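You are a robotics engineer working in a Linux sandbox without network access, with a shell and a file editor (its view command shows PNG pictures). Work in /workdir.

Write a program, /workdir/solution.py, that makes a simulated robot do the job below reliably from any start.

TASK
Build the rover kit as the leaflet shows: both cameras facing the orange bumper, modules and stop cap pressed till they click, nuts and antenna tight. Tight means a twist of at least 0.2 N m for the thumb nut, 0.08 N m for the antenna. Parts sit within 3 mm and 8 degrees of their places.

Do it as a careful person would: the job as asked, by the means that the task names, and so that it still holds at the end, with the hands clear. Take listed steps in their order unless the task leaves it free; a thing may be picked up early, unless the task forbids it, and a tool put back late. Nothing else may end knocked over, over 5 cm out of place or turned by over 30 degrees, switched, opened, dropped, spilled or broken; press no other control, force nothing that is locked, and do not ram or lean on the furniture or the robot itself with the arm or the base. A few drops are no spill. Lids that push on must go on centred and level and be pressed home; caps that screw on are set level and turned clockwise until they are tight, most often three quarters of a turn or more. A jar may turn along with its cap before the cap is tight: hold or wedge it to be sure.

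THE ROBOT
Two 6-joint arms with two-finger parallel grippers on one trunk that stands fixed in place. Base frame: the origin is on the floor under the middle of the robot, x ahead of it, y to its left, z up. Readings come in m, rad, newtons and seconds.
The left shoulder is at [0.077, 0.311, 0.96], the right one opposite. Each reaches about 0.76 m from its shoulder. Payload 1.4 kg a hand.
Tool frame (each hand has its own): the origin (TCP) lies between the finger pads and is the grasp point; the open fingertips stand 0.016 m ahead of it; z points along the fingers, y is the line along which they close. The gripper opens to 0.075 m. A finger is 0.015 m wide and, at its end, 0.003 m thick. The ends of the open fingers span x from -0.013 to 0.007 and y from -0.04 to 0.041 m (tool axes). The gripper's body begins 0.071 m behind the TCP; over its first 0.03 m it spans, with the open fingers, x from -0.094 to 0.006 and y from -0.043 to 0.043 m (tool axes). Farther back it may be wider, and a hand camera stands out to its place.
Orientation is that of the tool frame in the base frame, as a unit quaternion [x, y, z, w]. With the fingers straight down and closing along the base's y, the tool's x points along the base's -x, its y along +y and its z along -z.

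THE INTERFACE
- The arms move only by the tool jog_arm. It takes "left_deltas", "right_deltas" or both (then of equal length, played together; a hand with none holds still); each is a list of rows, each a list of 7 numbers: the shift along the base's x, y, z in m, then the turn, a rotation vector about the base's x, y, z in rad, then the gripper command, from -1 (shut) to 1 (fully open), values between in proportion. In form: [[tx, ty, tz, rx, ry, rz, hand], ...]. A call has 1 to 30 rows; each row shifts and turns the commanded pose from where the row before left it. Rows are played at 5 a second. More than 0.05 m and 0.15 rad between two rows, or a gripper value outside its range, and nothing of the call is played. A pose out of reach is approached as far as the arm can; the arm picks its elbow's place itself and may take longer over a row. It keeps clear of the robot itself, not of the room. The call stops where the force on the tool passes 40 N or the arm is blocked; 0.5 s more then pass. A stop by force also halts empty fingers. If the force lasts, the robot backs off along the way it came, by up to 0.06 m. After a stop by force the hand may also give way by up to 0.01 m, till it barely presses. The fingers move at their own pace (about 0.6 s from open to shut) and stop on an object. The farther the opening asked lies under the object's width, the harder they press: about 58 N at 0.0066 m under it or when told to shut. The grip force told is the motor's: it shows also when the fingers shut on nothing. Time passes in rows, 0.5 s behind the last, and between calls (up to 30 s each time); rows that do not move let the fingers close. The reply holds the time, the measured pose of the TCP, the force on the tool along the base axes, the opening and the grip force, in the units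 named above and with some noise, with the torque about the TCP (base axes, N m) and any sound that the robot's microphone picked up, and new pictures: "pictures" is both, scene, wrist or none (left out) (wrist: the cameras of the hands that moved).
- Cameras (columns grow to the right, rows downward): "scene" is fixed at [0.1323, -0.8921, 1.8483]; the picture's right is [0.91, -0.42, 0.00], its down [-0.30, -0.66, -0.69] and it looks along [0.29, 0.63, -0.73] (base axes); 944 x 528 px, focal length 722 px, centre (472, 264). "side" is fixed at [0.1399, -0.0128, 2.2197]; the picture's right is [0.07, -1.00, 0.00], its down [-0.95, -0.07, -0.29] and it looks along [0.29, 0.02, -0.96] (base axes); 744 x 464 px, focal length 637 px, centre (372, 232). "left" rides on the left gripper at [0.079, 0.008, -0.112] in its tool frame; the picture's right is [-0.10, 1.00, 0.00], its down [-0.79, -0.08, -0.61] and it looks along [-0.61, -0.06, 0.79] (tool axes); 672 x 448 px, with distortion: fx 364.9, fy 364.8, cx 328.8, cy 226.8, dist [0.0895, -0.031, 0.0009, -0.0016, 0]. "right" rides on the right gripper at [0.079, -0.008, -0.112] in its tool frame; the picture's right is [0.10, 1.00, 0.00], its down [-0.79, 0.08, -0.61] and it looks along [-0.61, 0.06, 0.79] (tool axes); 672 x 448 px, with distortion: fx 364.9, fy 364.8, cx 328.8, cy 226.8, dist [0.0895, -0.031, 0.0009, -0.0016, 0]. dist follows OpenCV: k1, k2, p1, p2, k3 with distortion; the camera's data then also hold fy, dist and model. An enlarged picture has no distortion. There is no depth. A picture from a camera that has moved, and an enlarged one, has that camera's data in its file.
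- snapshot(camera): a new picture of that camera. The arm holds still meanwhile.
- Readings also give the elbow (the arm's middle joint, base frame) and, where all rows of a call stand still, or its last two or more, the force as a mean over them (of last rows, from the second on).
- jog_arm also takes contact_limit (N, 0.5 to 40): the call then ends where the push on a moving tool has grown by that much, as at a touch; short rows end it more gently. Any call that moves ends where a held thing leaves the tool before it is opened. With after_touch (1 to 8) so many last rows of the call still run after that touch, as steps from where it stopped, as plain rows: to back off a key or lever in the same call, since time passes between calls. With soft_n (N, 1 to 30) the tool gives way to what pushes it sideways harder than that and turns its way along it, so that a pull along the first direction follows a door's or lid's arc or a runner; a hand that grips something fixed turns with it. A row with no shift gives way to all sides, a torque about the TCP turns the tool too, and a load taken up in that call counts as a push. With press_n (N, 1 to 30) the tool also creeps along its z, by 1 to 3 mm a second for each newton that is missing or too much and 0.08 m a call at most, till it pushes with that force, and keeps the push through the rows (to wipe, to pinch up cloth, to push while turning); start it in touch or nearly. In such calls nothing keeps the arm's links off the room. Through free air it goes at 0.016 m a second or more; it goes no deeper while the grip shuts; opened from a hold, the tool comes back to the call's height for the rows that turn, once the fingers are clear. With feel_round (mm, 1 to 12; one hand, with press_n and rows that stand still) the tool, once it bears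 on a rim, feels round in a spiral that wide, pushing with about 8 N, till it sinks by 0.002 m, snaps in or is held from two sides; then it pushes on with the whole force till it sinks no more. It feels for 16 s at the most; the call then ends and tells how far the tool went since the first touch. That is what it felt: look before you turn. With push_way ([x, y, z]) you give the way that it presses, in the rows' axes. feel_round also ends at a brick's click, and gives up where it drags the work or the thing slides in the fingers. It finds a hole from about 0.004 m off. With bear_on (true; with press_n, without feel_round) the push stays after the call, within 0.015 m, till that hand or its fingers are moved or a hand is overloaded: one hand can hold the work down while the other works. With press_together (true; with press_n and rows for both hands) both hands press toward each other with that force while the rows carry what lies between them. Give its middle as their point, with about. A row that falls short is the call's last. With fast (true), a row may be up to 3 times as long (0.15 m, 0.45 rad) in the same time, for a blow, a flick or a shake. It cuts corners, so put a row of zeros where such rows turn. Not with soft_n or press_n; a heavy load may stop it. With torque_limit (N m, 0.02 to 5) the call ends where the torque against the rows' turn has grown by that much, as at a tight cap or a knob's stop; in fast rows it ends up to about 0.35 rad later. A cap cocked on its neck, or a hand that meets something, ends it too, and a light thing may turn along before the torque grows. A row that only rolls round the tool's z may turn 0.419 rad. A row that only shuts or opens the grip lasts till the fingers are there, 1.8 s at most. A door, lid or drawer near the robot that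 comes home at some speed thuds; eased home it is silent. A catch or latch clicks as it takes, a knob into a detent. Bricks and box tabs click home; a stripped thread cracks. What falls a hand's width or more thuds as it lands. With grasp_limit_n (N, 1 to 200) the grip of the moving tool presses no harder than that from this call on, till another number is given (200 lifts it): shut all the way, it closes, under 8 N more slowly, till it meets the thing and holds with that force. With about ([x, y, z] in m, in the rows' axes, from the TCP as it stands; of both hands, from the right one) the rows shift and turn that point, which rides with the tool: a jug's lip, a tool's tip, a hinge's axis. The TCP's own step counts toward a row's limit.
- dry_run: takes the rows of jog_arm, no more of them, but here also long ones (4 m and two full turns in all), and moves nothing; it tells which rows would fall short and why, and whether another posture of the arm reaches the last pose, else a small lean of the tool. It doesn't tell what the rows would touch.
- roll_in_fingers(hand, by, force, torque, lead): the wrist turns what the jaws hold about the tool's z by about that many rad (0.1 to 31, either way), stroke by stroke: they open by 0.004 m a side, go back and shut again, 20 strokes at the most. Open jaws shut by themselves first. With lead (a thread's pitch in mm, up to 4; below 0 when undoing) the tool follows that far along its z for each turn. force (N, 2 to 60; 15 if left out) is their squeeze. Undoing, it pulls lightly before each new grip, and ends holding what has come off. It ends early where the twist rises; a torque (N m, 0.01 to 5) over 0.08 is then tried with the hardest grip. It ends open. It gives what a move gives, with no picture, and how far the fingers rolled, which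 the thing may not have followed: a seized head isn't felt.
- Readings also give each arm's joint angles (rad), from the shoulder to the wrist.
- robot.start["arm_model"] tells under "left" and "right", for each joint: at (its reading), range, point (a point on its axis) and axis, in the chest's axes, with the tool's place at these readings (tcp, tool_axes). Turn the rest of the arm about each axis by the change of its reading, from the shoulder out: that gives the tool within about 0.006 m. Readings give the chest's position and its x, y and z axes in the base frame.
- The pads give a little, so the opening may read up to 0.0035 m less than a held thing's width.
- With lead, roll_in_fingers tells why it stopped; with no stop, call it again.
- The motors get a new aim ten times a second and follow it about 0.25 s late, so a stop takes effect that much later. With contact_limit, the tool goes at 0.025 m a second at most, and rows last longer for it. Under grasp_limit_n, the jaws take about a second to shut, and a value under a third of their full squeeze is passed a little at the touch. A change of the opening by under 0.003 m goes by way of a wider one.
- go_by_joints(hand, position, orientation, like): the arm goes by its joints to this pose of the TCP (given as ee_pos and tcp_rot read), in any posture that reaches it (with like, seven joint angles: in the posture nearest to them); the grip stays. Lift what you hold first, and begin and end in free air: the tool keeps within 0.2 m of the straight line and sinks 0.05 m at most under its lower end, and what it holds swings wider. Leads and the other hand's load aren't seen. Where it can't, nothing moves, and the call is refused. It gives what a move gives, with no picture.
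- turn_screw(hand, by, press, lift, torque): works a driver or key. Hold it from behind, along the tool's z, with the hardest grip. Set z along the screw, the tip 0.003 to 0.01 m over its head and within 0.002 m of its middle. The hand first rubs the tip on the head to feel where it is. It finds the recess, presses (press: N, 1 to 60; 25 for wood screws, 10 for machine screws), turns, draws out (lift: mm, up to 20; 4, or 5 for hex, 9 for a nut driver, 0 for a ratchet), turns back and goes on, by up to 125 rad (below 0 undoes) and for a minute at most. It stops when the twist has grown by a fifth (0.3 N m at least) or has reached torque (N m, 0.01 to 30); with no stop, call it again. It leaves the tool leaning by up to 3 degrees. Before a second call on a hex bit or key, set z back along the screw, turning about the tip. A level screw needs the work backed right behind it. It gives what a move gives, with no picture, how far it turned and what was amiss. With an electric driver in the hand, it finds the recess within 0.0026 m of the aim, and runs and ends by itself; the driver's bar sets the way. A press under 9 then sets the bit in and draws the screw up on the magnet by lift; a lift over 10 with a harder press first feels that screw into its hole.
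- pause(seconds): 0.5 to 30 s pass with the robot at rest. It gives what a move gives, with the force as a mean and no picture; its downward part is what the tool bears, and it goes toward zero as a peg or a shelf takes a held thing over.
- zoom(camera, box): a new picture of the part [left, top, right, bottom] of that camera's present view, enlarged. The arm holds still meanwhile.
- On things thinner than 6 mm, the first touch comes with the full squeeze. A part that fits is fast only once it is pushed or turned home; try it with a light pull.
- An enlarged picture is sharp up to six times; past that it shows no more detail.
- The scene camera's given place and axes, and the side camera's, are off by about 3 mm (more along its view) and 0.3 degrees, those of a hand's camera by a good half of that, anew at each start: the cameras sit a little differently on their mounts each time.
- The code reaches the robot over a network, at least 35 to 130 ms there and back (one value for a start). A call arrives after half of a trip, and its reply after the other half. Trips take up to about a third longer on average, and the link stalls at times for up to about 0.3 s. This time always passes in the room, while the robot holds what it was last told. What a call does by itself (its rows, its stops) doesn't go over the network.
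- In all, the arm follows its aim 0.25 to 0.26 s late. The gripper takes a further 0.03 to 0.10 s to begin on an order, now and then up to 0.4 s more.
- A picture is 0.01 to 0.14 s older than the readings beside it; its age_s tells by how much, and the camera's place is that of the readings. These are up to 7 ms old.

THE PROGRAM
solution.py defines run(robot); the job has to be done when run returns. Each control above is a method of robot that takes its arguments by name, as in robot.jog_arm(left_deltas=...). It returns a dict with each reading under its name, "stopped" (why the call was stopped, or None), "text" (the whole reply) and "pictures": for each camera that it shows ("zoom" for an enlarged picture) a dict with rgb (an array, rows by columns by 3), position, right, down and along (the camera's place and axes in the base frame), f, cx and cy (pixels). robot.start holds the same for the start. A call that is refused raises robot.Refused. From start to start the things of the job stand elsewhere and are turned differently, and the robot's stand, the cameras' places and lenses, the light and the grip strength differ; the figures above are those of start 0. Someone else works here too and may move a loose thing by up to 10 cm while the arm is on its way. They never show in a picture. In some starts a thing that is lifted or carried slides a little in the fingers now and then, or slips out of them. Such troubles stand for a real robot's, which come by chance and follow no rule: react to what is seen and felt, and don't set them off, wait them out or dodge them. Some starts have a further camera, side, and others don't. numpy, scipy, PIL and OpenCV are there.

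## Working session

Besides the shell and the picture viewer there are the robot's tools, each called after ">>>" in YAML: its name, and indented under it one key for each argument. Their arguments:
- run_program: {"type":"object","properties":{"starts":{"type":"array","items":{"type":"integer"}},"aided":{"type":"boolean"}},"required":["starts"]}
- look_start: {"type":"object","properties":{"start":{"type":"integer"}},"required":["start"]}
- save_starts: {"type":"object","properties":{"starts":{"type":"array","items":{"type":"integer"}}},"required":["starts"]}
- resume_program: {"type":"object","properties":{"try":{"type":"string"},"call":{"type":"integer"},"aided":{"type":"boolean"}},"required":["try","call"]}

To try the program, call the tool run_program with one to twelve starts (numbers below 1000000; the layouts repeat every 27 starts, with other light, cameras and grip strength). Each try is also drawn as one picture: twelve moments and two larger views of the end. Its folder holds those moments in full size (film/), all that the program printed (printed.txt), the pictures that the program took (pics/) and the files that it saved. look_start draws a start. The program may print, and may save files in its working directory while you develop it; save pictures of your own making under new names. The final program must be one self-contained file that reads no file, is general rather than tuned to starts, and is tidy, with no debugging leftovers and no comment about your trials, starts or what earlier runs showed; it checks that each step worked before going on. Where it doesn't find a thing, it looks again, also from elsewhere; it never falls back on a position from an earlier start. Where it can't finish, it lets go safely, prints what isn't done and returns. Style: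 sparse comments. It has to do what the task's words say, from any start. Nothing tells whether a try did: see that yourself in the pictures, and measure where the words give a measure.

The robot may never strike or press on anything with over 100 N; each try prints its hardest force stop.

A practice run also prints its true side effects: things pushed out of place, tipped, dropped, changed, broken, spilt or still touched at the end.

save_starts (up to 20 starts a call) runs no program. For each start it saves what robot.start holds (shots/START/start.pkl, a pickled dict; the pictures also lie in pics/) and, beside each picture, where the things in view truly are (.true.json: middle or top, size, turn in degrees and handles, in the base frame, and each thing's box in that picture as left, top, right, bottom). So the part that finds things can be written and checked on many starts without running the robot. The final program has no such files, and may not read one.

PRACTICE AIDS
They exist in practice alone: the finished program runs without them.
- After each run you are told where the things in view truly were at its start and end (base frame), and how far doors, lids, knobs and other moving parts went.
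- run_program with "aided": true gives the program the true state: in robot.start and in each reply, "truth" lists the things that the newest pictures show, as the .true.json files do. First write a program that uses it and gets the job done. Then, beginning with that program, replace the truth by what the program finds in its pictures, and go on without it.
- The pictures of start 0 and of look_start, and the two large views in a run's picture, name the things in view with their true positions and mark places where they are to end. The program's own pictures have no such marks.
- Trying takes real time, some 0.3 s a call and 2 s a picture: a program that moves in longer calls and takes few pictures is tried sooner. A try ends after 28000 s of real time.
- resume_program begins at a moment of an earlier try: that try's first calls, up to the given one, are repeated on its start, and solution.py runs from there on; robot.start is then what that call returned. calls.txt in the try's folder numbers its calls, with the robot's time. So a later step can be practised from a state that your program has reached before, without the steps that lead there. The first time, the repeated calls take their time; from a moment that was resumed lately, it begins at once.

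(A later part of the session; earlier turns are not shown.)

```bash
cd /workdir; ls; ls src dev runs; wc -l src/*.py dev/*.py; ls /tmp/views*.pkl
```

```text
dev
pics
runs
shots
solution.py
src
start0
dev:
an3.py
an5.py
base0.py
dv.py
e1.py
e2.py
e3.py
e4.py
e5.py
kin0.py
kin1.py
mont.py
t1.py
t2.py
t3.py
t4.py

runs:
001_start0
004_start0
005_start0
006_start0
006_start3
006_start7
007_start0
008_start0

src:
a_geom.py
b_models.py
c_vision.py
  241 src/a_geom.py
   71 src/b_models.py
  288 src/c_vision.py
   14 dev/an3.py
   20 dev/an5.py
   51 dev/base0.py
   25 dev/dv.py
   28 dev/e1.py
   19 dev/e2.py
   27 dev/e3.py
   25 dev/e4.py
   19 dev/e5.py
   47 dev/kin0.py
   24 dev/kin1.py
    8 dev/mont.py
   13 dev/t1.py
   27 dev/t2.py
   12 dev/t3.py
   43 dev/t4.py
 1002 total
/tmp/views0.pkl
/tmp/views3.pkl
/tmp/views7.pkl
```

```bash
cd /workdir; cat src/a_geom.py; cat src/b_models.py
```

```text
"""Builds the rover kit: edge models are fitted to the pictures, and parts are set by sight and by feel."""
import cv2
import numpy as np
from scipy.spatial import ConvexHull
from scipy.spatial.transform import Rotation

MM = 0.001
DEG = np.pi / 180
UP = np.array([0.0, 0.0, 1.0])
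BENCH = 0.74


# ---------------------------------------------------------------- poses

def turn(v):
    x, y, z = v
    a = np.sqrt(x * x + y * y + z * z)
    K = np.array([[0, -z, y], [z, 0, -x], [-y, x, 0]])
    if a < 1e-9:
        return np.eye(3) + K
    return np.eye(3) + np.sin(a) / a * K + (1 - np.cos(a)) / a ** 2 * K @ K


def rotvec(R):
    return Rotation.from_matrix(R).as_rotvec()


def pose(p=(0, 0, 0), R=None):
    T = np.eye(4)
    T[:3, 3] = p
    if R is not None:
        T[:3, :3] = R
    return T


def flat(x, y, z, yaw=0.0):
    return pose((x, y, z), turn((0, 0, yaw)))


def inv(T):
    return pose(-T[:3, :3].T @ T[:3, 3], T[:3, :3].T)


def twist(d):
    return pose(d[:3], turn(d[3:]))


def untwist(T):
    return np.r_[T[:3, 3], rotvec(T[:3, :3])]


def apply(T, P):
    return np.asarray(P) @ T[:3, :3].T + T[:3, 3]


def shifted(T, d):
    return pose(T[:3, 3] + d, T[:3, :3])


def swung(T, centre, v):
    """T turned by the rotation vector v about a point."""
    return pose(centre, turn(v)) @ pose(-np.asarray(centre)) @ T


def between(A, B, s):
    return pose(A[:3, 3] + s * (B[:3, 3] - A[:3, 3]), turn(s * rotvec(B[:3, :3] @ A[:3, :3].T)) @ A[:3, :3])


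def yaw_of(T):
    return np.arctan2(T[1, 0] - T[0, 1], T[0, 0] + T[1, 1])


def lean_of(T):
    return np.arccos(np.clip(T[2, 2], -1, 1))


def wrap(a, period=2 * np.pi):
    return (a + period / 2) % period - period / 2


def unit(v):
    return v / np.maximum(np.linalg.norm(v, axis=-1, keepdims=True), 1e-12)


def spread(side, up, lean, yaw):
    """Standard deviations of a pose, from mm and degrees."""
    return np.array([side * MM, side * MM, up * MM, lean * DEG, lean * DEG, yaw * DEG])


class Frame:
    def __init__(self, local=None, parent=None):
        self.local = np.eye(4) if local is None else local
        self.parent = parent

    @property
    def T(self):
        return self.local if self.parent is None else self.parent.T @ self.local

    def chain(self):
        return [self] + (self.parent.chain() if self.parent else [])

    def put(self, T):
        self.local = T if self.parent is None else inv(self.parent.T) @ T

    def attach(self, parent):
        T = self.T
        self.parent = parent
        self.put(T)


class Body(Frame):
    def __init__(self, name, model, local=None, parent=None):
        super().__init__(local, parent)
        self.name, self.model = name, model


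# ---------------------------------------------------------------- models (given in mm)

class Solid:
    def __init__(self, corners, colour):
        self.corners = np.asarray(corners, float) * MM
        hull = ConvexHull(self.corners)
        self.planes = hull.equations[np.unique(hull.equations.round(6), axis=0, return_index=True)[1]]
        self.middle = (self.corners.min(0) + self.corners.max(0)) / 2
        self.radius = np.linalg.norm(self.corners - self.middle, axis=1).max()
        self.tone = np.full(3, np.nan) if colour is None else tone_of(np.array(colour, np.float32))


def tone_of(rgb):
    return np.log(rgb.astype(np.float32) + 14)


class Model:
    """Convex solids that hide things, with the edges that a camera may see."""

    def __init__(self):
        self.solids, self.cones = [], []
        self.points, self.ways = np.zeros((0, 3)), np.zeros((0, 3))

    def hull(self, corners, colour):
        self.solids.append(Solid(corners, colour))
        return self

    def edge(self, points, ways):
        self.points = np.vstack([self.points, points * MM])
        self.ways = np.vstack([self.ways, unit(ways)])

    def line(self, a, b):
        a, b = np.array(a, float), np.array(b, float)
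        n = max(1, int(np.linalg.norm(b - a) / 2 - 0.3))
        self.edge(a + (np.arange(n)[:, None] + 1) / (n + 1) * (b - a), np.tile(b - a, (n, 1)))

    def loop(self, corners):
        for a, b in zip(corners, corners[1:] + corners[:1]):
            self.line(a, b)

    def arc(self, x, y, z, r, start=0, end=360):
        n = max(16, int(r * (end - start) * DEG / 2))
        a = (start + (np.arange(n) + 0.5) / n * (end - start)) * DEG
        c, s = np.cos(a), np.sin(a)
        self.edge(np.c_[x + r * c, y + r * s, z + 0 * a], np.c_[-s, c, 0 * a])

    def prism(self, outline, low, high, colour, edges='lhs'):
        for mark, z in (('l', low), ('h', high)):
            if mark in edges:
                self.loop([(x, y, z) for x, y in outline])
        if 's' in edges:
            for x, y in outline:
                self.line((x, y, low), (x, y, high))
        return self.hull([(x, y, z) for x, y in outline for z in (low, high)], colour)

    def box(self, x, y, long, wide, low, high, colour, edges='lhs'):
        return self.prism(oblong(x, y, long, wide), low, high, colour, edges)

    def tray(self, x, y, long, wide, wall, low, high, colour):
        for s in (-1, 1):
            self.box(x + s * (long - wall) / 2, y, wall, wide, low, high, colour, '')
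            self.box(x, y + s * (wide - wall) / 2, long, wall, low, high, colour, '')
        for less in (0, 2 * wall):
            for z in (low, high):
                self.loop([(a, b, z) for a, b in oblong(x, y, long - less, wide - less)])
        for a, b in oblong(x, y, long, wide):
            self.line((a, b, low), (a, b, high))
        return self

    def drum(self, x, y, r, low, high, colour, edges='lhs', top=None):
        top = r if top is None else top
        a = np.arange(0, 2 * np.pi, np.pi / (24 if r > 40 else 10))
        for mark, z, radius in (('l', low, r), ('h', high, top)):
            if mark in edges:
                self.arc(x, y, z, radius)
        if 's' in edges:
            self.cones.append(np.array([x, y, r, top, low, high]) * MM)
        return self.hull(np.vstack([np.c_[x + k * np.cos(a), y + k * np.sin(a), z + 0 * a]
                                    for k, z in ((r, low), (top, high))]), colour)

    def outline(self, eye):
        """Edge points and directions, with the silhouettes of round solids as seen from eye."""
        points, ways = [self.points], [self.ways]
        for x, y, r, top, low, high in self.cones:
            n = max(1, int((high - low) / (2 * MM) - 0.3))
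            s = (np.arange(n) + 1) / (n + 1)
            at_eye = r + (top - r) * (eye[2] - low) / (high - low)
            c = at_eye / max(np.hypot(eye[0] - x, eye[1] - y), 1e-9)
            if abs(c) < 1:
                for side in (-1, 1):
                    a = np.arctan2(eye[1] - y, eye[0] - x) + side * np.arccos(c)
                    A = np.array([x + r * np.cos(a), y + r * np.sin(a), low])
                    B = np.array([x + top * np.cos(a), y + top * np.sin(a), high])
                    points.append(A + s[:, None] * (B - A))
                    ways.append(np.tile(unit(B - A), (n, 1)))
        return np.vstack(points), np.vstack(ways)


def oblong(x, y, long, wide):
    return [(x + a * long / 2, y + b * wide / 2) for a, b in ((-1, -1), (1, -1), (1, 1), (-1, 1))]


def cast(bodies, eye, rays, inset=0.0):
    """Distance to the first solid along each ray, its tone and its number (-1: none)."""
    depth = np.full(len(rays), np.inf)
    tone = np.full((len(rays), 3), np.nan)
    which = np.full(len(rays), -1)
    for b, body in enumerate(bodies):
        T = body.T
        o, local = (eye - T[:3, 3]) @ T[:3, :3], rays @ T[:3, :3]
        for s, solid in enumerate(body.model.solids):
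            m = solid.middle - o
            k = np.flatnonzero(m @ m - (local @ m) ** 2 < solid.radius ** 2)
            if not len(k):
                continue
            rate = local[k] @ solid.planes[:, :3].T
            rate[np.abs(rate) < 1e-12] = 1e-12
            t = -(solid.planes[:, :3] @ o + solid.planes[:, 3] + inset) / rate
            enter, leave = np.where(rate < 0, t, -np.inf).max(1), np.where(rate > 0, t, np.inf).min(1)
            hit = (enter < leave) & (enter > 0) & (enter < depth[k])
            k = k[hit]
            depth[k], tone[k], which[k] = enter[hit], solid.tone, 100 * b + s
    return depth, tone, which


BLACK, SLATE, WOOD, GREEN = (44, 46, 42), (81, 86, 81), (166, 140, 87), (140, 155, 125)
BRASS, ORANGE, BLUE, RED = (135, 105, 28), (175, 95, 30), (38, 68, 125), (155, 47, 38)
YELLOW, LEAF, WHITE, FINGER = (185, 160, 33), (52, 110, 63), (185, 190, 172), (52, 53, 47)
SILVER = (150, 154, 139)
D = dict(pX=76, pY=-20, pB=78, bt=45, bl=14, br=98, ur=101, ul=19, uh=39, ua=62, ty=-33, tl=78, tw=46, th=12, hy=32, hl=32, hw=8, hh=6,
         oc=92.4, dt=5, hr=4.8, cy=22, cl=84, cw=58, ch=12, sy=-62, sl=24, sw=8, sh=6,
         ly=-38, lr=14, lh=10, ey=28, er=7, eh=8, mx=-47, my=42, mw=20, mh=18, ax=46, ay=40, ar=4.5, ah=4, ar2=2.8, ah2=12,
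         si=4.6, dh=16, fl=26, fw=22, nh=5, nr=8, ni=4, Lr=25, Lh=20, Lr2=23, Lh2=32, Lr3=24.5, Lh3=42, Cr=11, Ch=11, CR=16, CH=22,
         Mw=13, Mh=80, Ar=6, Ah=6, Ah2=26, Ah3=31, Ar2=3.6, Ar3=3, AH=70, rl=380, rw=48, rs=44.8, rm=53, rW=21, rH=20, r0=-160)


def kit(D=D):
    g = type('g', (), D)
    posts = ((-g.pX, g.pY), (g.pX, g.pY), (0, g.pB))
    base = Model().drum(0, 0, g.br, g.bl, g.bt, BLACK).tray(0, g.ty, g.tl, g.tw, 3, g.bt, g.bt + g.th, BLACK)
    base.box(0, g.hy, g.hl, g.hw, g.bt, g.bt + g.hh, BLACK)
    ends = np.linspace(-90 - g.ua, -90 + g.ua, 13)
    for z in (g.ul, g.uh):
        base.arc(0, 0, z, g.ur, ends[0], ends[-1])
    rim = [(g.ur * np.cos(a), g.ur * np.sin(a)) for a in ends * DEG]
    base.prism(rim, g.ul, g.uh, ORANGE, '')
    for x, y in rim[::12]:
        base.line((x, y, g.ul), (x, y, g.uh))
    for x, y in posts:
        base.drum(x, y, 4, g.bt, 144, None, 's').drum(x, y, 3.8, 144, 157.5, None, 's').drum(x, y, 3.8, 157.5, 160, None, 'h', 2.5)
    c = g.oc / np.cos(np.pi / 8)
    octagon = [(c * np.cos(a), c * np.sin(a)) for a in (np.arange(8) + 0.5) * np.pi / 4]
    decks = []
    for colour in (WOOD, SLATE):
        decks.append(Model().prism(octagon, 0, g.dt, colour, 'lh'))
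        for x, y in posts:
            decks[-1].arc(x, y, g.dt, g.hr)
    ply, top = decks
    ply.tray(0, g.cy, g.cl, g.cw, 3, g.dt, g.dt + g.ch, BLACK).box(0, g.sy, g.sl, g.sw, g.dt, g.dt + g.sh, BLACK)
    top.drum(0, g.ly, g.lr, g.dt, g.dt + g.lh, BLACK).drum(0, g.ey, g.er, g.dt, g.dt + g.eh, BLACK)
    top.tray(g.mx, g.my, g.mw, g.mw, 3, g.dt, g.dt + g.mh, BLACK)
    top.drum(g.ax, g.ay, g.ar, g.dt, g.dt + g.ah, BRASS).drum(g.ax, g.ay, g.ar2, g.dt + g.ah, g.dt + g.ah2, BRASS, 'hs')
    short, long = Model().drum(0, 0, 9, 0, 36, BLUE), Model().drum(0, 0, 9, 0, 50, None)
    short.arc(0, 0, 36, g.si)
    long.arc(0, 0, 50, g.si)
    nut = Model().drum(0, 0, g.nr, 0, g.nh, BRASS, 'ls').drum(0, 0, 13, g.nh, 16, BRASS)
    nut.arc(0, 0, 16, g.ni)
    return {
        'base': base, 'plywood deck': ply, 'top deck': top, 'short spacer': short, 'long spacer': long, 'nut': nut,
        'battery': Model().box(0, 0, 70, 38, 0, 26, YELLOW),
        'computer': Model().box(0, 0, 76, 50, 0, 26, LEAF),
        'driver': Model().box(0, 0, 50, 34, 0, g.dh, RED).box(0, 0, g.fl, g.fw, g.dh, 25, None, ''),
        'stereo camera': Model().box(0, 0, 88, 24, 0, 26, None),
        'lidar': Model().drum(0, 0, g.Lr, 0, g.Lh, BLACK).drum(0, 0, g.Lr2, g.Lh, g.Lh2, BLACK, 's').drum(0, 0, g.Lr3, g.Lh2, g.Lh3, BLUE),
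        'stop cap': Model().drum(0, 0, g.Cr, 0, g.Ch, YELLOW, 'ls').drum(0, 0, g.CR, g.Ch, g.CH, RED),
        'mast': Model().box(0, 0, g.Mw, g.Mw, 0, g.Mh, None, 'ls').box(0, 0, 40, 22, g.Mh, 102, WHITE),
        'antenna': Model().drum(0, 0, g.Ar, 0, g.Ah, BRASS).drum(0, 0, g.Ar, g.Ah, g.Ah2, BLACK, 's')
                          .drum(0, 0, g.Ar, g.Ah2, g.Ah3, BLACK, 's', g.Ar2).drum(0, 0, g.Ar2, g.Ah3, g.AH, BLACK, 'hs', g.Ar3),
        'rack': Model().box(0, 0, g.rl, g.rw, 0, 8, WOOD).tray(g.r0 + 6 * g.rs + g.rm, 0, g.rW, g.rW, 3, 8, g.rH, WOOD),
    }


def gripper_model(opening):
    m = Model()
    for s in (-1, 1):
        def at(x, y, z):
            return x, s * (opening / MM / 2 + y), z
        waist = [at(x, y, -12) for x in (7, -31) for y in (1, 7)]
        root = [at(x, y, -42) for x in (7, -60) for y in (2.3, 19.5)]
        m.hull([at(x, y, 16.5) for x in (7, -6) for y in (0, 3)] + waist, FINGER)
        m.hull(waist + root, FINGER)
        m.hull(root + [at(x, y, z) for x in (7, -94) for y in (3, 27) for z in (-54, -72)], FINGER)
    m.box(-44, 0, 102, 87, -87, -64, FINGER, '').drum(-44, 0, 29, -215, -87, FINGER, '')
    return m.box(30, 0, 100, 26, -130, -120, FINGER, '').box(91, 0, 22, 40, -139, -114, FINGER, '')
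```

```bash
cd /workdir; cat src/c_vision.py; cat dev/dv.py; cat dev/base0.py
```

```text
# ---------------------------------------------------------------- pictures and fitting

def camera_pose(pic):
    u, _, vt = np.linalg.svd(np.c_[pic['right'], pic['down'], pic['along']])
    return pose(pic['position'], u @ vt)


class View:
    """A picture without distortion, and the frame of the camera that took it."""

    def __init__(self, pic, frame):
        self.frame, self.f = frame, float(pic['f'])
        self.centre = np.array([pic['cx'], pic['cy']]) - 0.5
        self.rgb = np.ascontiguousarray(pic['rgb'])
        self.size = np.array(self.rgb.shape[1::-1])
        self.valid = np.ones(self.rgb.shape[:2], np.uint8)
        if np.any(pic.get('dist', 0)):
            K = np.array([[self.f, 0, self.centre[0]], [0, self.f, self.centre[1]], [0, 0, 1]])
            given = K.copy()
            given[1, 1] = pic.get('fy', self.f)
            maps = cv2.initUndistortRectifyMap(given, np.array(pic['dist'], float), None, K, tuple(self.size), cv2.CV_32FC1)
            self.rgb = cv2.remap(self.rgb, *maps, cv2.INTER_CUBIC, borderMode=cv2.BORDER_REPLICATE)
            self.valid = cv2.remap(self.valid, *maps, cv2.INTER_NEAREST)
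        self.valid = cv2.erode(self.valid, np.ones((7, 7), np.uint8), borderValue=0)
        self.image = cv2.GaussianBlur(self.rgb.astype(np.float32), (0, 0), 0.6)
        self.slopes = {}

    def balance(self):
        """The gain that gives the bench its usual colour, or None if too little of it shows."""
        grid = np.stack(np.meshgrid(np.linspace(0.42, 0.8, 40), np.linspace(-0.5, 0.45, 90), [BENCH]), -1).reshape(-1, 3)
        uv, z = self.project(grid)
        uv = uv[self.inside(uv) & (z > 0.05)]
        if len(uv) < 300:
            return None
        rgb = sample(self.image, uv[None])[0]
        t = tone_of(rgb)
        green = t[:, 1] - (t[:, 0] + t[:, 2]) / 2
        bench = (green > 0.05) & (green < 0.3) & (t.mean(1) > 4.3) & (t[:, 1] - t[:, 0] > -0.06)
        return (np.array(GREEN) / np.median(rgb[bench], 0)).astype(np.float32) if bench.sum() > 150 else None

    def project(self, X):
        c = apply(inv(self.frame.T), X)
        return self.f * c[..., :2] / np.maximum(c[..., 2:], 1e-3) + self.centre, c[..., 2]

    def rays(self, uv):
        return unit(np.c_[(uv - self.centre) / self.f, np.ones(len(uv))]) @ self.frame.T[:3, :3].T

    def inside(self, uv):
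        i = np.clip(np.round(uv), 0, self.size - 1).astype(int)
        return self.valid[i[..., 1], i[..., 0]] > 0

    def slope(self, blur):
        if blur not in self.slopes:
            soft = cv2.GaussianBlur(tone_of(self.image), (0, 0), blur)
            self.slopes[blur] = [blur * 2.5 * g for g in np.gradient(soft, axis=(1, 0))]
        return self.slopes[blur]


def sample(image, uv):
    uv = uv.astype(np.float32)
    return cv2.remap(image, uv[..., 0], uv[..., 1], cv2.INTER_LINEAR, borderMode=cv2.BORDER_REPLICATE)


def hue_first(d):
    """A difference of tones with its brightness, which shading changes, played down."""
    return d - 0.55 * d.mean(-1, keepdims=True)


def strength(step, expect):
    """From 0 to 1: how well steps of tone across edges agree with the expected ones."""
    size = np.linalg.norm(step, axis=-1)
    sure = np.clip((np.linalg.norm(expect, axis=-1) - 0.15) / 0.25, 0, 1)
    agree = np.clip(0.3 + (unit(hue_first(step)) * unit(expect)).sum(-1), 0.03, 1)
    return size ** 2 / (size ** 2 + (0.12 + 0.2 * sure) ** 2) * (0.6 * (1 - sure) + sure * agree)


class Edges:
    """The visible edge points of one body in one view."""

    def __init__(self, view, body, scene, gap=4.0):
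        self.view, self.body = view, body
        T, eye = body.T, view.frame.T[:3, 3]
        P, W = body.model.outline(apply(inv(T), eye))
        X = apply(T, P)
        uv, z = view.project(X)
        along = view.project(X + MM * W @ T[:3, :3].T)[0] - uv
        scale = view.f * MM / np.maximum(z, 1e-3)
        length = np.linalg.norm(along, axis=1)
        keep = (z > 0.03) & view.inside(uv) & (length > 0.15 * scale)
        share = np.cumsum(np.where(keep, np.minimum(1, 2 * length / gap), 0))
        keep &= np.diff(np.floor(np.r_[0, share + 1e-6])) > 0
        self.index = np.flatnonzero(keep)
        uv, scale, along = uv[keep], scale[keep], unit(along[keep])
        normal = along[:, ::-1] * (-1, 1)
        others = [b for b in scene if b is not body] + [body]
        seen = cast(others, eye, view.rays(uv), 0.25 * MM)[0] > np.linalg.norm(X[keep] - eye, axis=1) - 0.2 * MM
        self.index, uv, self.normal, self.scale = self.index[seen], uv[seen], normal[seen], scale[seen]
        self.points = P[self.index]
        aside = self.normal * np.maximum(1.0, 0.6 * self.scale)[:, None]
        rays = view.rays(np.vstack([uv - aside, uv + aside]))
        _, tone, which = cast(others, eye, rays)
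        ground = eye + rays * ((BENCH - eye[2]) / np.minimum(rays[:, 2], -1e-6))[:, None]
        tone[(which < 0) & (ground[:, 0] > 0.4) & (ground[:, 0] < 0.8)] = tone_of(np.array(GREEN))
        n = len(uv)
        self.expect = hue_first(np.nan_to_num(tone[n:] - tone[:n]))
        self.border = which[:n] != which[n:]

    def __len__(self):
        return len(self.points)

    def place(self):
        return self.view.project(apply(self.body.T, self.points))[0]

    def jacobian(self, frame):
        """How the points move in the picture with a twist of frame: n x 2 x 6."""
        sign = (frame in self.body.chain()) - (frame in self.view.frame.chain())
        if not sign:
            return None
        X, C, F = apply(self.body.T, self.points), self.view.frame.T, frame.T
        c = apply(inv(C), X)
        a = self.view.f / c[:, 2, None, None] * (C[:3, :2].T - (c[:, :2] / c[:, 2:])[:, :, None] * C[:3, 2]) @ F[:3, :3]
        return sign * np.concatenate([a, np.cross(apply(inv(F), X)[:, None], a)], axis=2)

    def measure(self, reach):
        """Notes the likeliest edges within reach pixels across each point."""
        self.start = self.place()
        s = np.arange(-reach - 2, reach + 3.0)
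        line = self.start[:, None] + s[:, None] * self.normal[:, None]
        along = (self.normal[:, ::-1] * (1, -1))[:, None]
        rgb = sum(sample(self.view.image, line + k * along) for k in (-1.5, 0, 1.5)) / 3
        tone = tone_of(rgb)
        good = strength(tone[:, 2:] - tone[:, :-2], self.expect[:, None] * 0.999)[:, 1:-1]
        rise = np.linalg.norm(rgb[:, 2:] - rgb[:, :-2], axis=2)
        a, b, c = rise[:, :-2], rise[:, 1:-1], rise[:, 2:]
        good = np.where((b >= a) & (b > c) & self.view.inside(line[:, 2:-2]), good, 0)
        where = s[2:-2] + 0.5 * (a - c) / np.minimum(a - 2 * b + c, -1e-6)
        best = np.argsort(-good, axis=1)[:, :5]
        self.found, self.good = np.take_along_axis(where, best, 1), np.take_along_axis(good, best, 1)

    def match(self, slack):
        """Offsets to the measured edges, how far each is believed, and their noise."""
        noise = np.hypot(0.5, 0.25 * self.scale)
        d = self.found - ((self.place() - self.start) * self.normal).sum(1)[:, None]
        w = self.good * np.exp(-0.5 * np.minimum(d ** 2 / (noise ** 2 + slack ** 2)[:, None], 60))
        total = w.sum(1)
        return (w * d).sum(1) / (total + 1e-12), total / (total + 0.12), noise

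    def support(self):
        return self.match(0.6)[1]


def fit(views, bodies, scene, free, reach=8, priors=None):
    """Moves the free frames (frame: spread) so that the bodies' edges lie on those in the views.

    Returns the edges and the covariance of each free frame."""
    frames = list(free)
    priors = {f: (priors or {}).get(f, f.local) for f in frames}
    stiff = np.concatenate([1 / np.maximum(free[f], 1e-6) ** 2 for f in frames])
    edges, H = [], np.diag(stiff)
    for span in (reach, max(4, reach // 2)):
        edges = [e for e in (Edges(v, b, scene) for v in views for b in bodies) if len(e) > 3]
        for e in edges:
            e.measure(span)
        for slack in np.geomspace(span / 2.5, 0.4, 6):
            H = np.diag(stiff)
            g = stiff * np.concatenate([untwist(inv(f.local) @ priors[f]) for f in frames])
            for e in edges:
                d, belief, noise = e.match(slack)
                blocks = [(i, e.jacobian(f)) for i, f in enumerate(frames)]
                blocks = [(i, J) for i, J in blocks if J is not None]
                if blocks:
                    J = np.hstack([(J * e.normal[:, :, None]).sum(1) for _, J in blocks])
                    at = np.concatenate([6 * i + np.arange(6) for i, _ in blocks])
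                    w = 0.3 * belief / (noise ** 2 + 0.3 * slack ** 2)
                    H[np.ix_(at, at)] += J.T @ (w[:, None] * J)
                    g[at] += J.T @ (w * d)
            step = np.linalg.solve(H, g)
            for i, f in enumerate(frames):
                f.local = f.local @ twist(step[6 * i:6 * i + 6])
    C = np.linalg.inv(H)
    return edges, {f: C[6 * i:6 * i + 6, 6 * i:6 * i + 6] for i, f in enumerate(frames)}


def search(views, bodies, scene, frame, sigma, tries=1500):
    """Coarse alignment: draws poses of one frame round its present one and keeps to the best."""
    rng = np.random.default_rng(0)
    edges = [e for e in (Edges(v, b, scene, 7.0) for v in views for b in bodies) if len(e) > 3]
    edges = [(e, e.jacobian(frame)) for e in edges]
    edges = [(e, J) for e, J in edges if J is not None]
    if not edges:
        return
    total = sum(len(e) for e, _ in edges)
    stride = max(1, total // 250)
    sigma = np.maximum(sigma, 1e-6)
    draws = rng.normal(size=(tries, 6)) * sigma
    width = 1.0
    for stage in range(5):
        draws[0] *= stage > 0
        score = -0.002 * ((draws / sigma) ** 2).sum(1)
        for e, J in edges:
            J, start, normal, expect = J[::stride], e.place()[::stride], e.normal[::stride], e.expect[::stride]
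            reach = width * np.sqrt(((J * sigma) ** 2).sum((1, 2)).mean())
            blur = min((1.5, 2.5, 4.0, 6.0), key=lambda b: abs(b - reach / 5))
            uv = start + np.einsum('nij,mj->mni', J, draws)
            gx, gy = (sample(g, uv) for g in e.view.slope(blur))
            across = gx * normal[:, :1] + gy * normal[:, 1:]
            skew = np.abs(gx * normal[:, 1:] - gy * normal[:, :1]).sum(-1) / (np.abs(across).sum(-1) + 1e-3)
            score += (strength(across, expect) / (1 + 4 * skew ** 2) * e.view.inside(uv)).sum(1) * stride / total
        best = draws[np.argsort(-score)[:12]]
        width *= 0.5
        draws = best[rng.integers(0, 12, tries // 3)] + rng.normal(size=(tries // 3, 6)) * sigma * width * 0.6
        draws[:12] = best
    frame.local = frame.local @ twist(best[0])


def support(edges, body=None):
    """The share of outline points that lie on an edge of the picture, and their number."""
    values = [e.support()[e.border] for e in edges if body is None or e.body is body]
    values = np.concatenate(values) if values else np.zeros(0)
    return (values.mean() if len(values) else 0.0), len(values)


# ---------------------------------------------------------------- finding things on the bench

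ROUND = ('short spacer', 'long spacer', 'nut', 'lidar', 'stop cap', 'antenna')
CELL = 2.5 * MM
PLAN = np.stack(np.meshgrid(np.arange(0.33, 0.88, CELL), np.arange(-0.56, 0.58, CELL), indexing='ij'), -1)

# colour, its tolerance in hue and brightness, the height, length and width (mm; no width: round) of its face, its foot
LOOKS = {
    'base': (BLACK, 0.10, 0.25, 45, 190, None, 0),
    'plywood deck': (WOOD, 0.12, 0.3, 21, 185, None, 16),
    'top deck': (SLATE, 0.07, 0.18, 21, 185, None, 16),
    'rack': (WOOD, 0.14, 0.35, 8, 380, 48, 0),
    'battery': (YELLOW, 0.25, 0.35, 26, 70, 38, 0),
    'computer': (LEAF, 0.16, 0.45, 26, 76, 50, 0),
    'driver': (RED, 0.3, 0.45, 16, 50, 34, 0),
    'stereo camera': (SILVER, 0.045, 0.45, 26, 88, 24, 0),
    'lidar': (BLUE, 0.22, 0.45, 42, 48, None, 0),
    'stop cap': (RED, 0.3, 0.45, 20, 31, None, 0),
    'nut': (BRASS, 0.25, 0.45, 16, 26, None, 0),
}


def likeness(tone, name):
    colour, hue, light = LOOKS[name][:3]
    d = tone - tone_of(np.array(colour))
    level = d.mean(-1)
    return np.exp(-0.5 * (((d - level[..., None]) ** 2).sum(-1) / hue ** 2 + (level / light) ** 2))


def candidates(views, name, count=4):
    """Places on the bench whose colour and outline suit the thing: (score, pose), best first."""
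    height, long, wide, foot = LOOKS[name][3:]
    X = np.dstack([PLAN, np.full(PLAN.shape[:2], BENCH + height * MM)])
    like = np.zeros(PLAN.shape[:2], np.float32)
    for view in views:
        uv, z = view.project(X)
        like = np.where(view.inside(uv) & (z > 0.05), likeness(tone_of(sample(view.image, uv)), name), like)
    n = int((long / 2 + 30) * MM / CELL)
    a, b = np.mgrid[-n:n + 1, -n:n + 1] * CELL / MM
    yaws = np.radians(np.arange(-180, 0, 3 if name == 'rack' else 10) if wide else [-90])
    yaws = yaws[np.abs(yaws + np.pi / 2) < 0.5] if name == 'rack' else yaws
    scores = []
    for yaw in yaws:
        u, v = a * np.cos(yaw) + b * np.sin(yaw), b * np.cos(yaw) - a * np.sin(yaw)
        out = np.maximum(np.abs(u) - long / 2, np.abs(v) - wide / 2) if wide else np.hypot(u, v) - long / 2
        inner, ring = out < 0, (out > 2) & (out < 22)
        scores.append(cv2.filter2D(like.astype(np.float32), -1, (inner / inner.sum() - ring / ring.sum()).astype(np.float32)))
    best, at = np.max(scores, 0), np.argmax(scores, 0)
    found = []
    for _ in range(count):
        i, j = np.unravel_index(np.argmax(best), best.shape)
        if best[i, j] < 0.1:
            break
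        found.append((float(best[i, j]), flat(*PLAN[i, j], BENCH + foot * MM, yaws[at[i, j]])))
        best[np.linalg.norm(PLAN - PLAN[i, j], axis=2) < min(0.75 * long, 60) * MM] = 0
    return found


def settle(views, body, scene, side=5.0, yaw=8.0):
    """Aligns one thing that lies level; gives its support and the number of points seen."""
    yaw = 0.0 if body.name in ROUND else yaw
    search(views, [body], scene, body, spread(side, 0, 0, yaw), 600)
    edges, _ = fit(views, [body], scene, {body: spread(side, 0, 0, yaw)}, 6)
    return support(edges)


import glob, pickle, json, sys, time
_src=''.join(open(f).read() for f in sorted(glob.glob('/workdir/src/[a-y]_*.py')))
exec(compile(_src,'src','exec'))
np.set_printoptions(precision=4,suppress=True,linewidth=170)
def draw(view,edges=None,bodies=None,scene=None,k=1,gamma=1.0):
    im=cv2.resize((255*(view.rgb/255.)**gamma).astype(np.uint8),None,fx=k,fy=k,interpolation=cv2.INTER_CUBIC)
    if bodies is not None: edges=[Edges(view,b,scene or bodies) for b in bodies]
    for e in edges:
        if e.view is not view or not len(e): continue
        s=e.support() if hasattr(e,'found') else np.ones(len(e))
        for uv,w in zip(e.place(),s):
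            cv2.circle(im,tuple(int(x) for x in ((uv+0.5)*k-0.5)*16),14,(0,255,255) if w>0.4 else (255,0,255),-1,cv2.LINE_AA,4)
    return im
def sheet(ims,cols,fn='/tmp/m.png'):
    h=max(i.shape[0] for i in ims);w=max(i.shape[1] for i in ims)
    ims=[np.pad(i,((0,h-i.shape[0]),(0,w-i.shape[1]),(0,0))) for i in ims]
    while len(ims)%cols: ims.append(ims[0]*0)
    cv2.imwrite(fn,np.vstack([np.hstack(ims[i:i+cols]) for i in range(0,len(ims),cols)])[...,::-1])
NAMES={'rover base':'base','rover battery':'battery','rover computer':'computer','camera mast':'mast','motor driver':'driver','thumb nut':'nut'}
def truth(s):
    seen={}
    for c in ['scene','side','left','right']:
        for t in json.load(open(f'/workdir/shots/{s}/pics/000_{c}.true.json'))['things']: seen[(t['name'],tuple(t['centre']))]=t
    return [(NAMES.get(t['name'],t['name']),flat(t['centre'][0],t['centre'][1],t['foot_top_z'][0],t['yaw']*DEG)) for t in seen.values()]
def tcp(r,h): return pose(r[h+'_ee_pos'],Rotation.from_quat(r[h+'_tcp_rot']).as_matrix())
import numpy as np, pickle, cv2
from scipy.spatial.transform import Rotation as Rot
np.set_printoptions(precision=4,suppress=True,linewidth=160)
def rv(v): return Rot.from_rotvec(v).as_matrix()
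def ori(az,tilt,roll=0):
    R0=np.array([[-1,0,0],[0,1,0],[0,0,-1.]])
    return rv([0,0,np.radians(az)])@rv([0,-np.radians(tilt),0])@R0@rv([0,0,np.radians(roll)])
def proj(p,X):
    d=np.asarray(X,float)-p['position']
    z=d@p['along']
    return np.stack([p['f']*(d@p['right'])/z+p['cx'],p['f']*(d@p['down'])/z+p['cy']],-1)
class B:
    def __init__(s,robot):
        s.r=robot; s.last=robot.start; s.log=[]
        s.cmd={h:s.pose(h) for h in('left','right')}
        s.g={h:s.last[h+'_grip_width']/0.075*2-1 for h in('left','right')}
        s.g={h:min(1,max(-1,v)) for h,v in s.g.items()}
        s.pics=dict(robot.start['pictures'])
    def pose(s,h): return np.array(s.last[h+'_ee_pos']),Rot.from_quat(s.last[h+'_tcp_rot']).as_matrix()
    def call(s,name,tag='',**k):
        r=getattr(s.r,name)(**k)
        if 'left_ee_pos' in r or 'right_ee_pos' in r: s.last={**s.last,**r}
        s.log.append((name,tag,k,r))
        return r
    def save(s): pickle.dump(s.log,open('log.pkl','wb'))
    def move(s,h,p=None,R=None,g=None,step=0.03,rot=0.12,hold=0,tag='',**k):
        p0,R0=s.cmd[h]
        p=p0 if p is None else np.array(p,float); R=R0 if R is None else R
        if g is not None: s.g[h]=g
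        w=Rot.from_matrix(R@R0.T).as_rotvec()
        n=int(max(1,np.ceil(np.linalg.norm(p-p0)/step),np.ceil(np.linalg.norm(w)/rot)))
        rows=[list(map(float,np.r_[(p-p0)/n,w/n,s.g[h]]))]*n+[[0,0,0,0,0,0,s.g[h]]]*hold
        for i in range(0,len(rows),30):
            r=s.call('jog_arm',tag,**{h+'_deltas':rows[i:i+30]},**k)
            if r['stopped']: break
        s.cmd[h]=(p,R)
        a,A=s.pose(h)
        print(tag,'t',r['time'],'err',(a-p)*1000,np.degrees(Rot.from_matrix(A@R.T).as_rotvec()).round(1),'F',r[h+'_contact_force'],'w',r[h+'_grip_width'],r['stopped'])
        return r
    def snap(s,c,name=None):
        r=s.call('snapshot',name,camera=c); p=r['pictures'][c]; s.pics[c]=p
        if name: cv2.imwrite(name+'.png',p['rgb'][...,::-1])
        return p
    def zoom(s,c,X,k=6,name=None,uv=None):
        p=s.pics[c]; H,W=p['rgb'].shape[:2]
        u,v=proj(p,X) if uv is None else uv
        w,h=W/k/2,H/k/2
        u=min(max(u,w),W-w);v=min(max(v,h),H-h)
        r=s.call('zoom',name,camera=c,box=[int(u-w),int(v-h),int(u+w),int(v+h)]); z=r['pictures']['zoom']
        if name: cv2.imwrite(name+'.png',z['rgb'][...,::-1])
        return z
```

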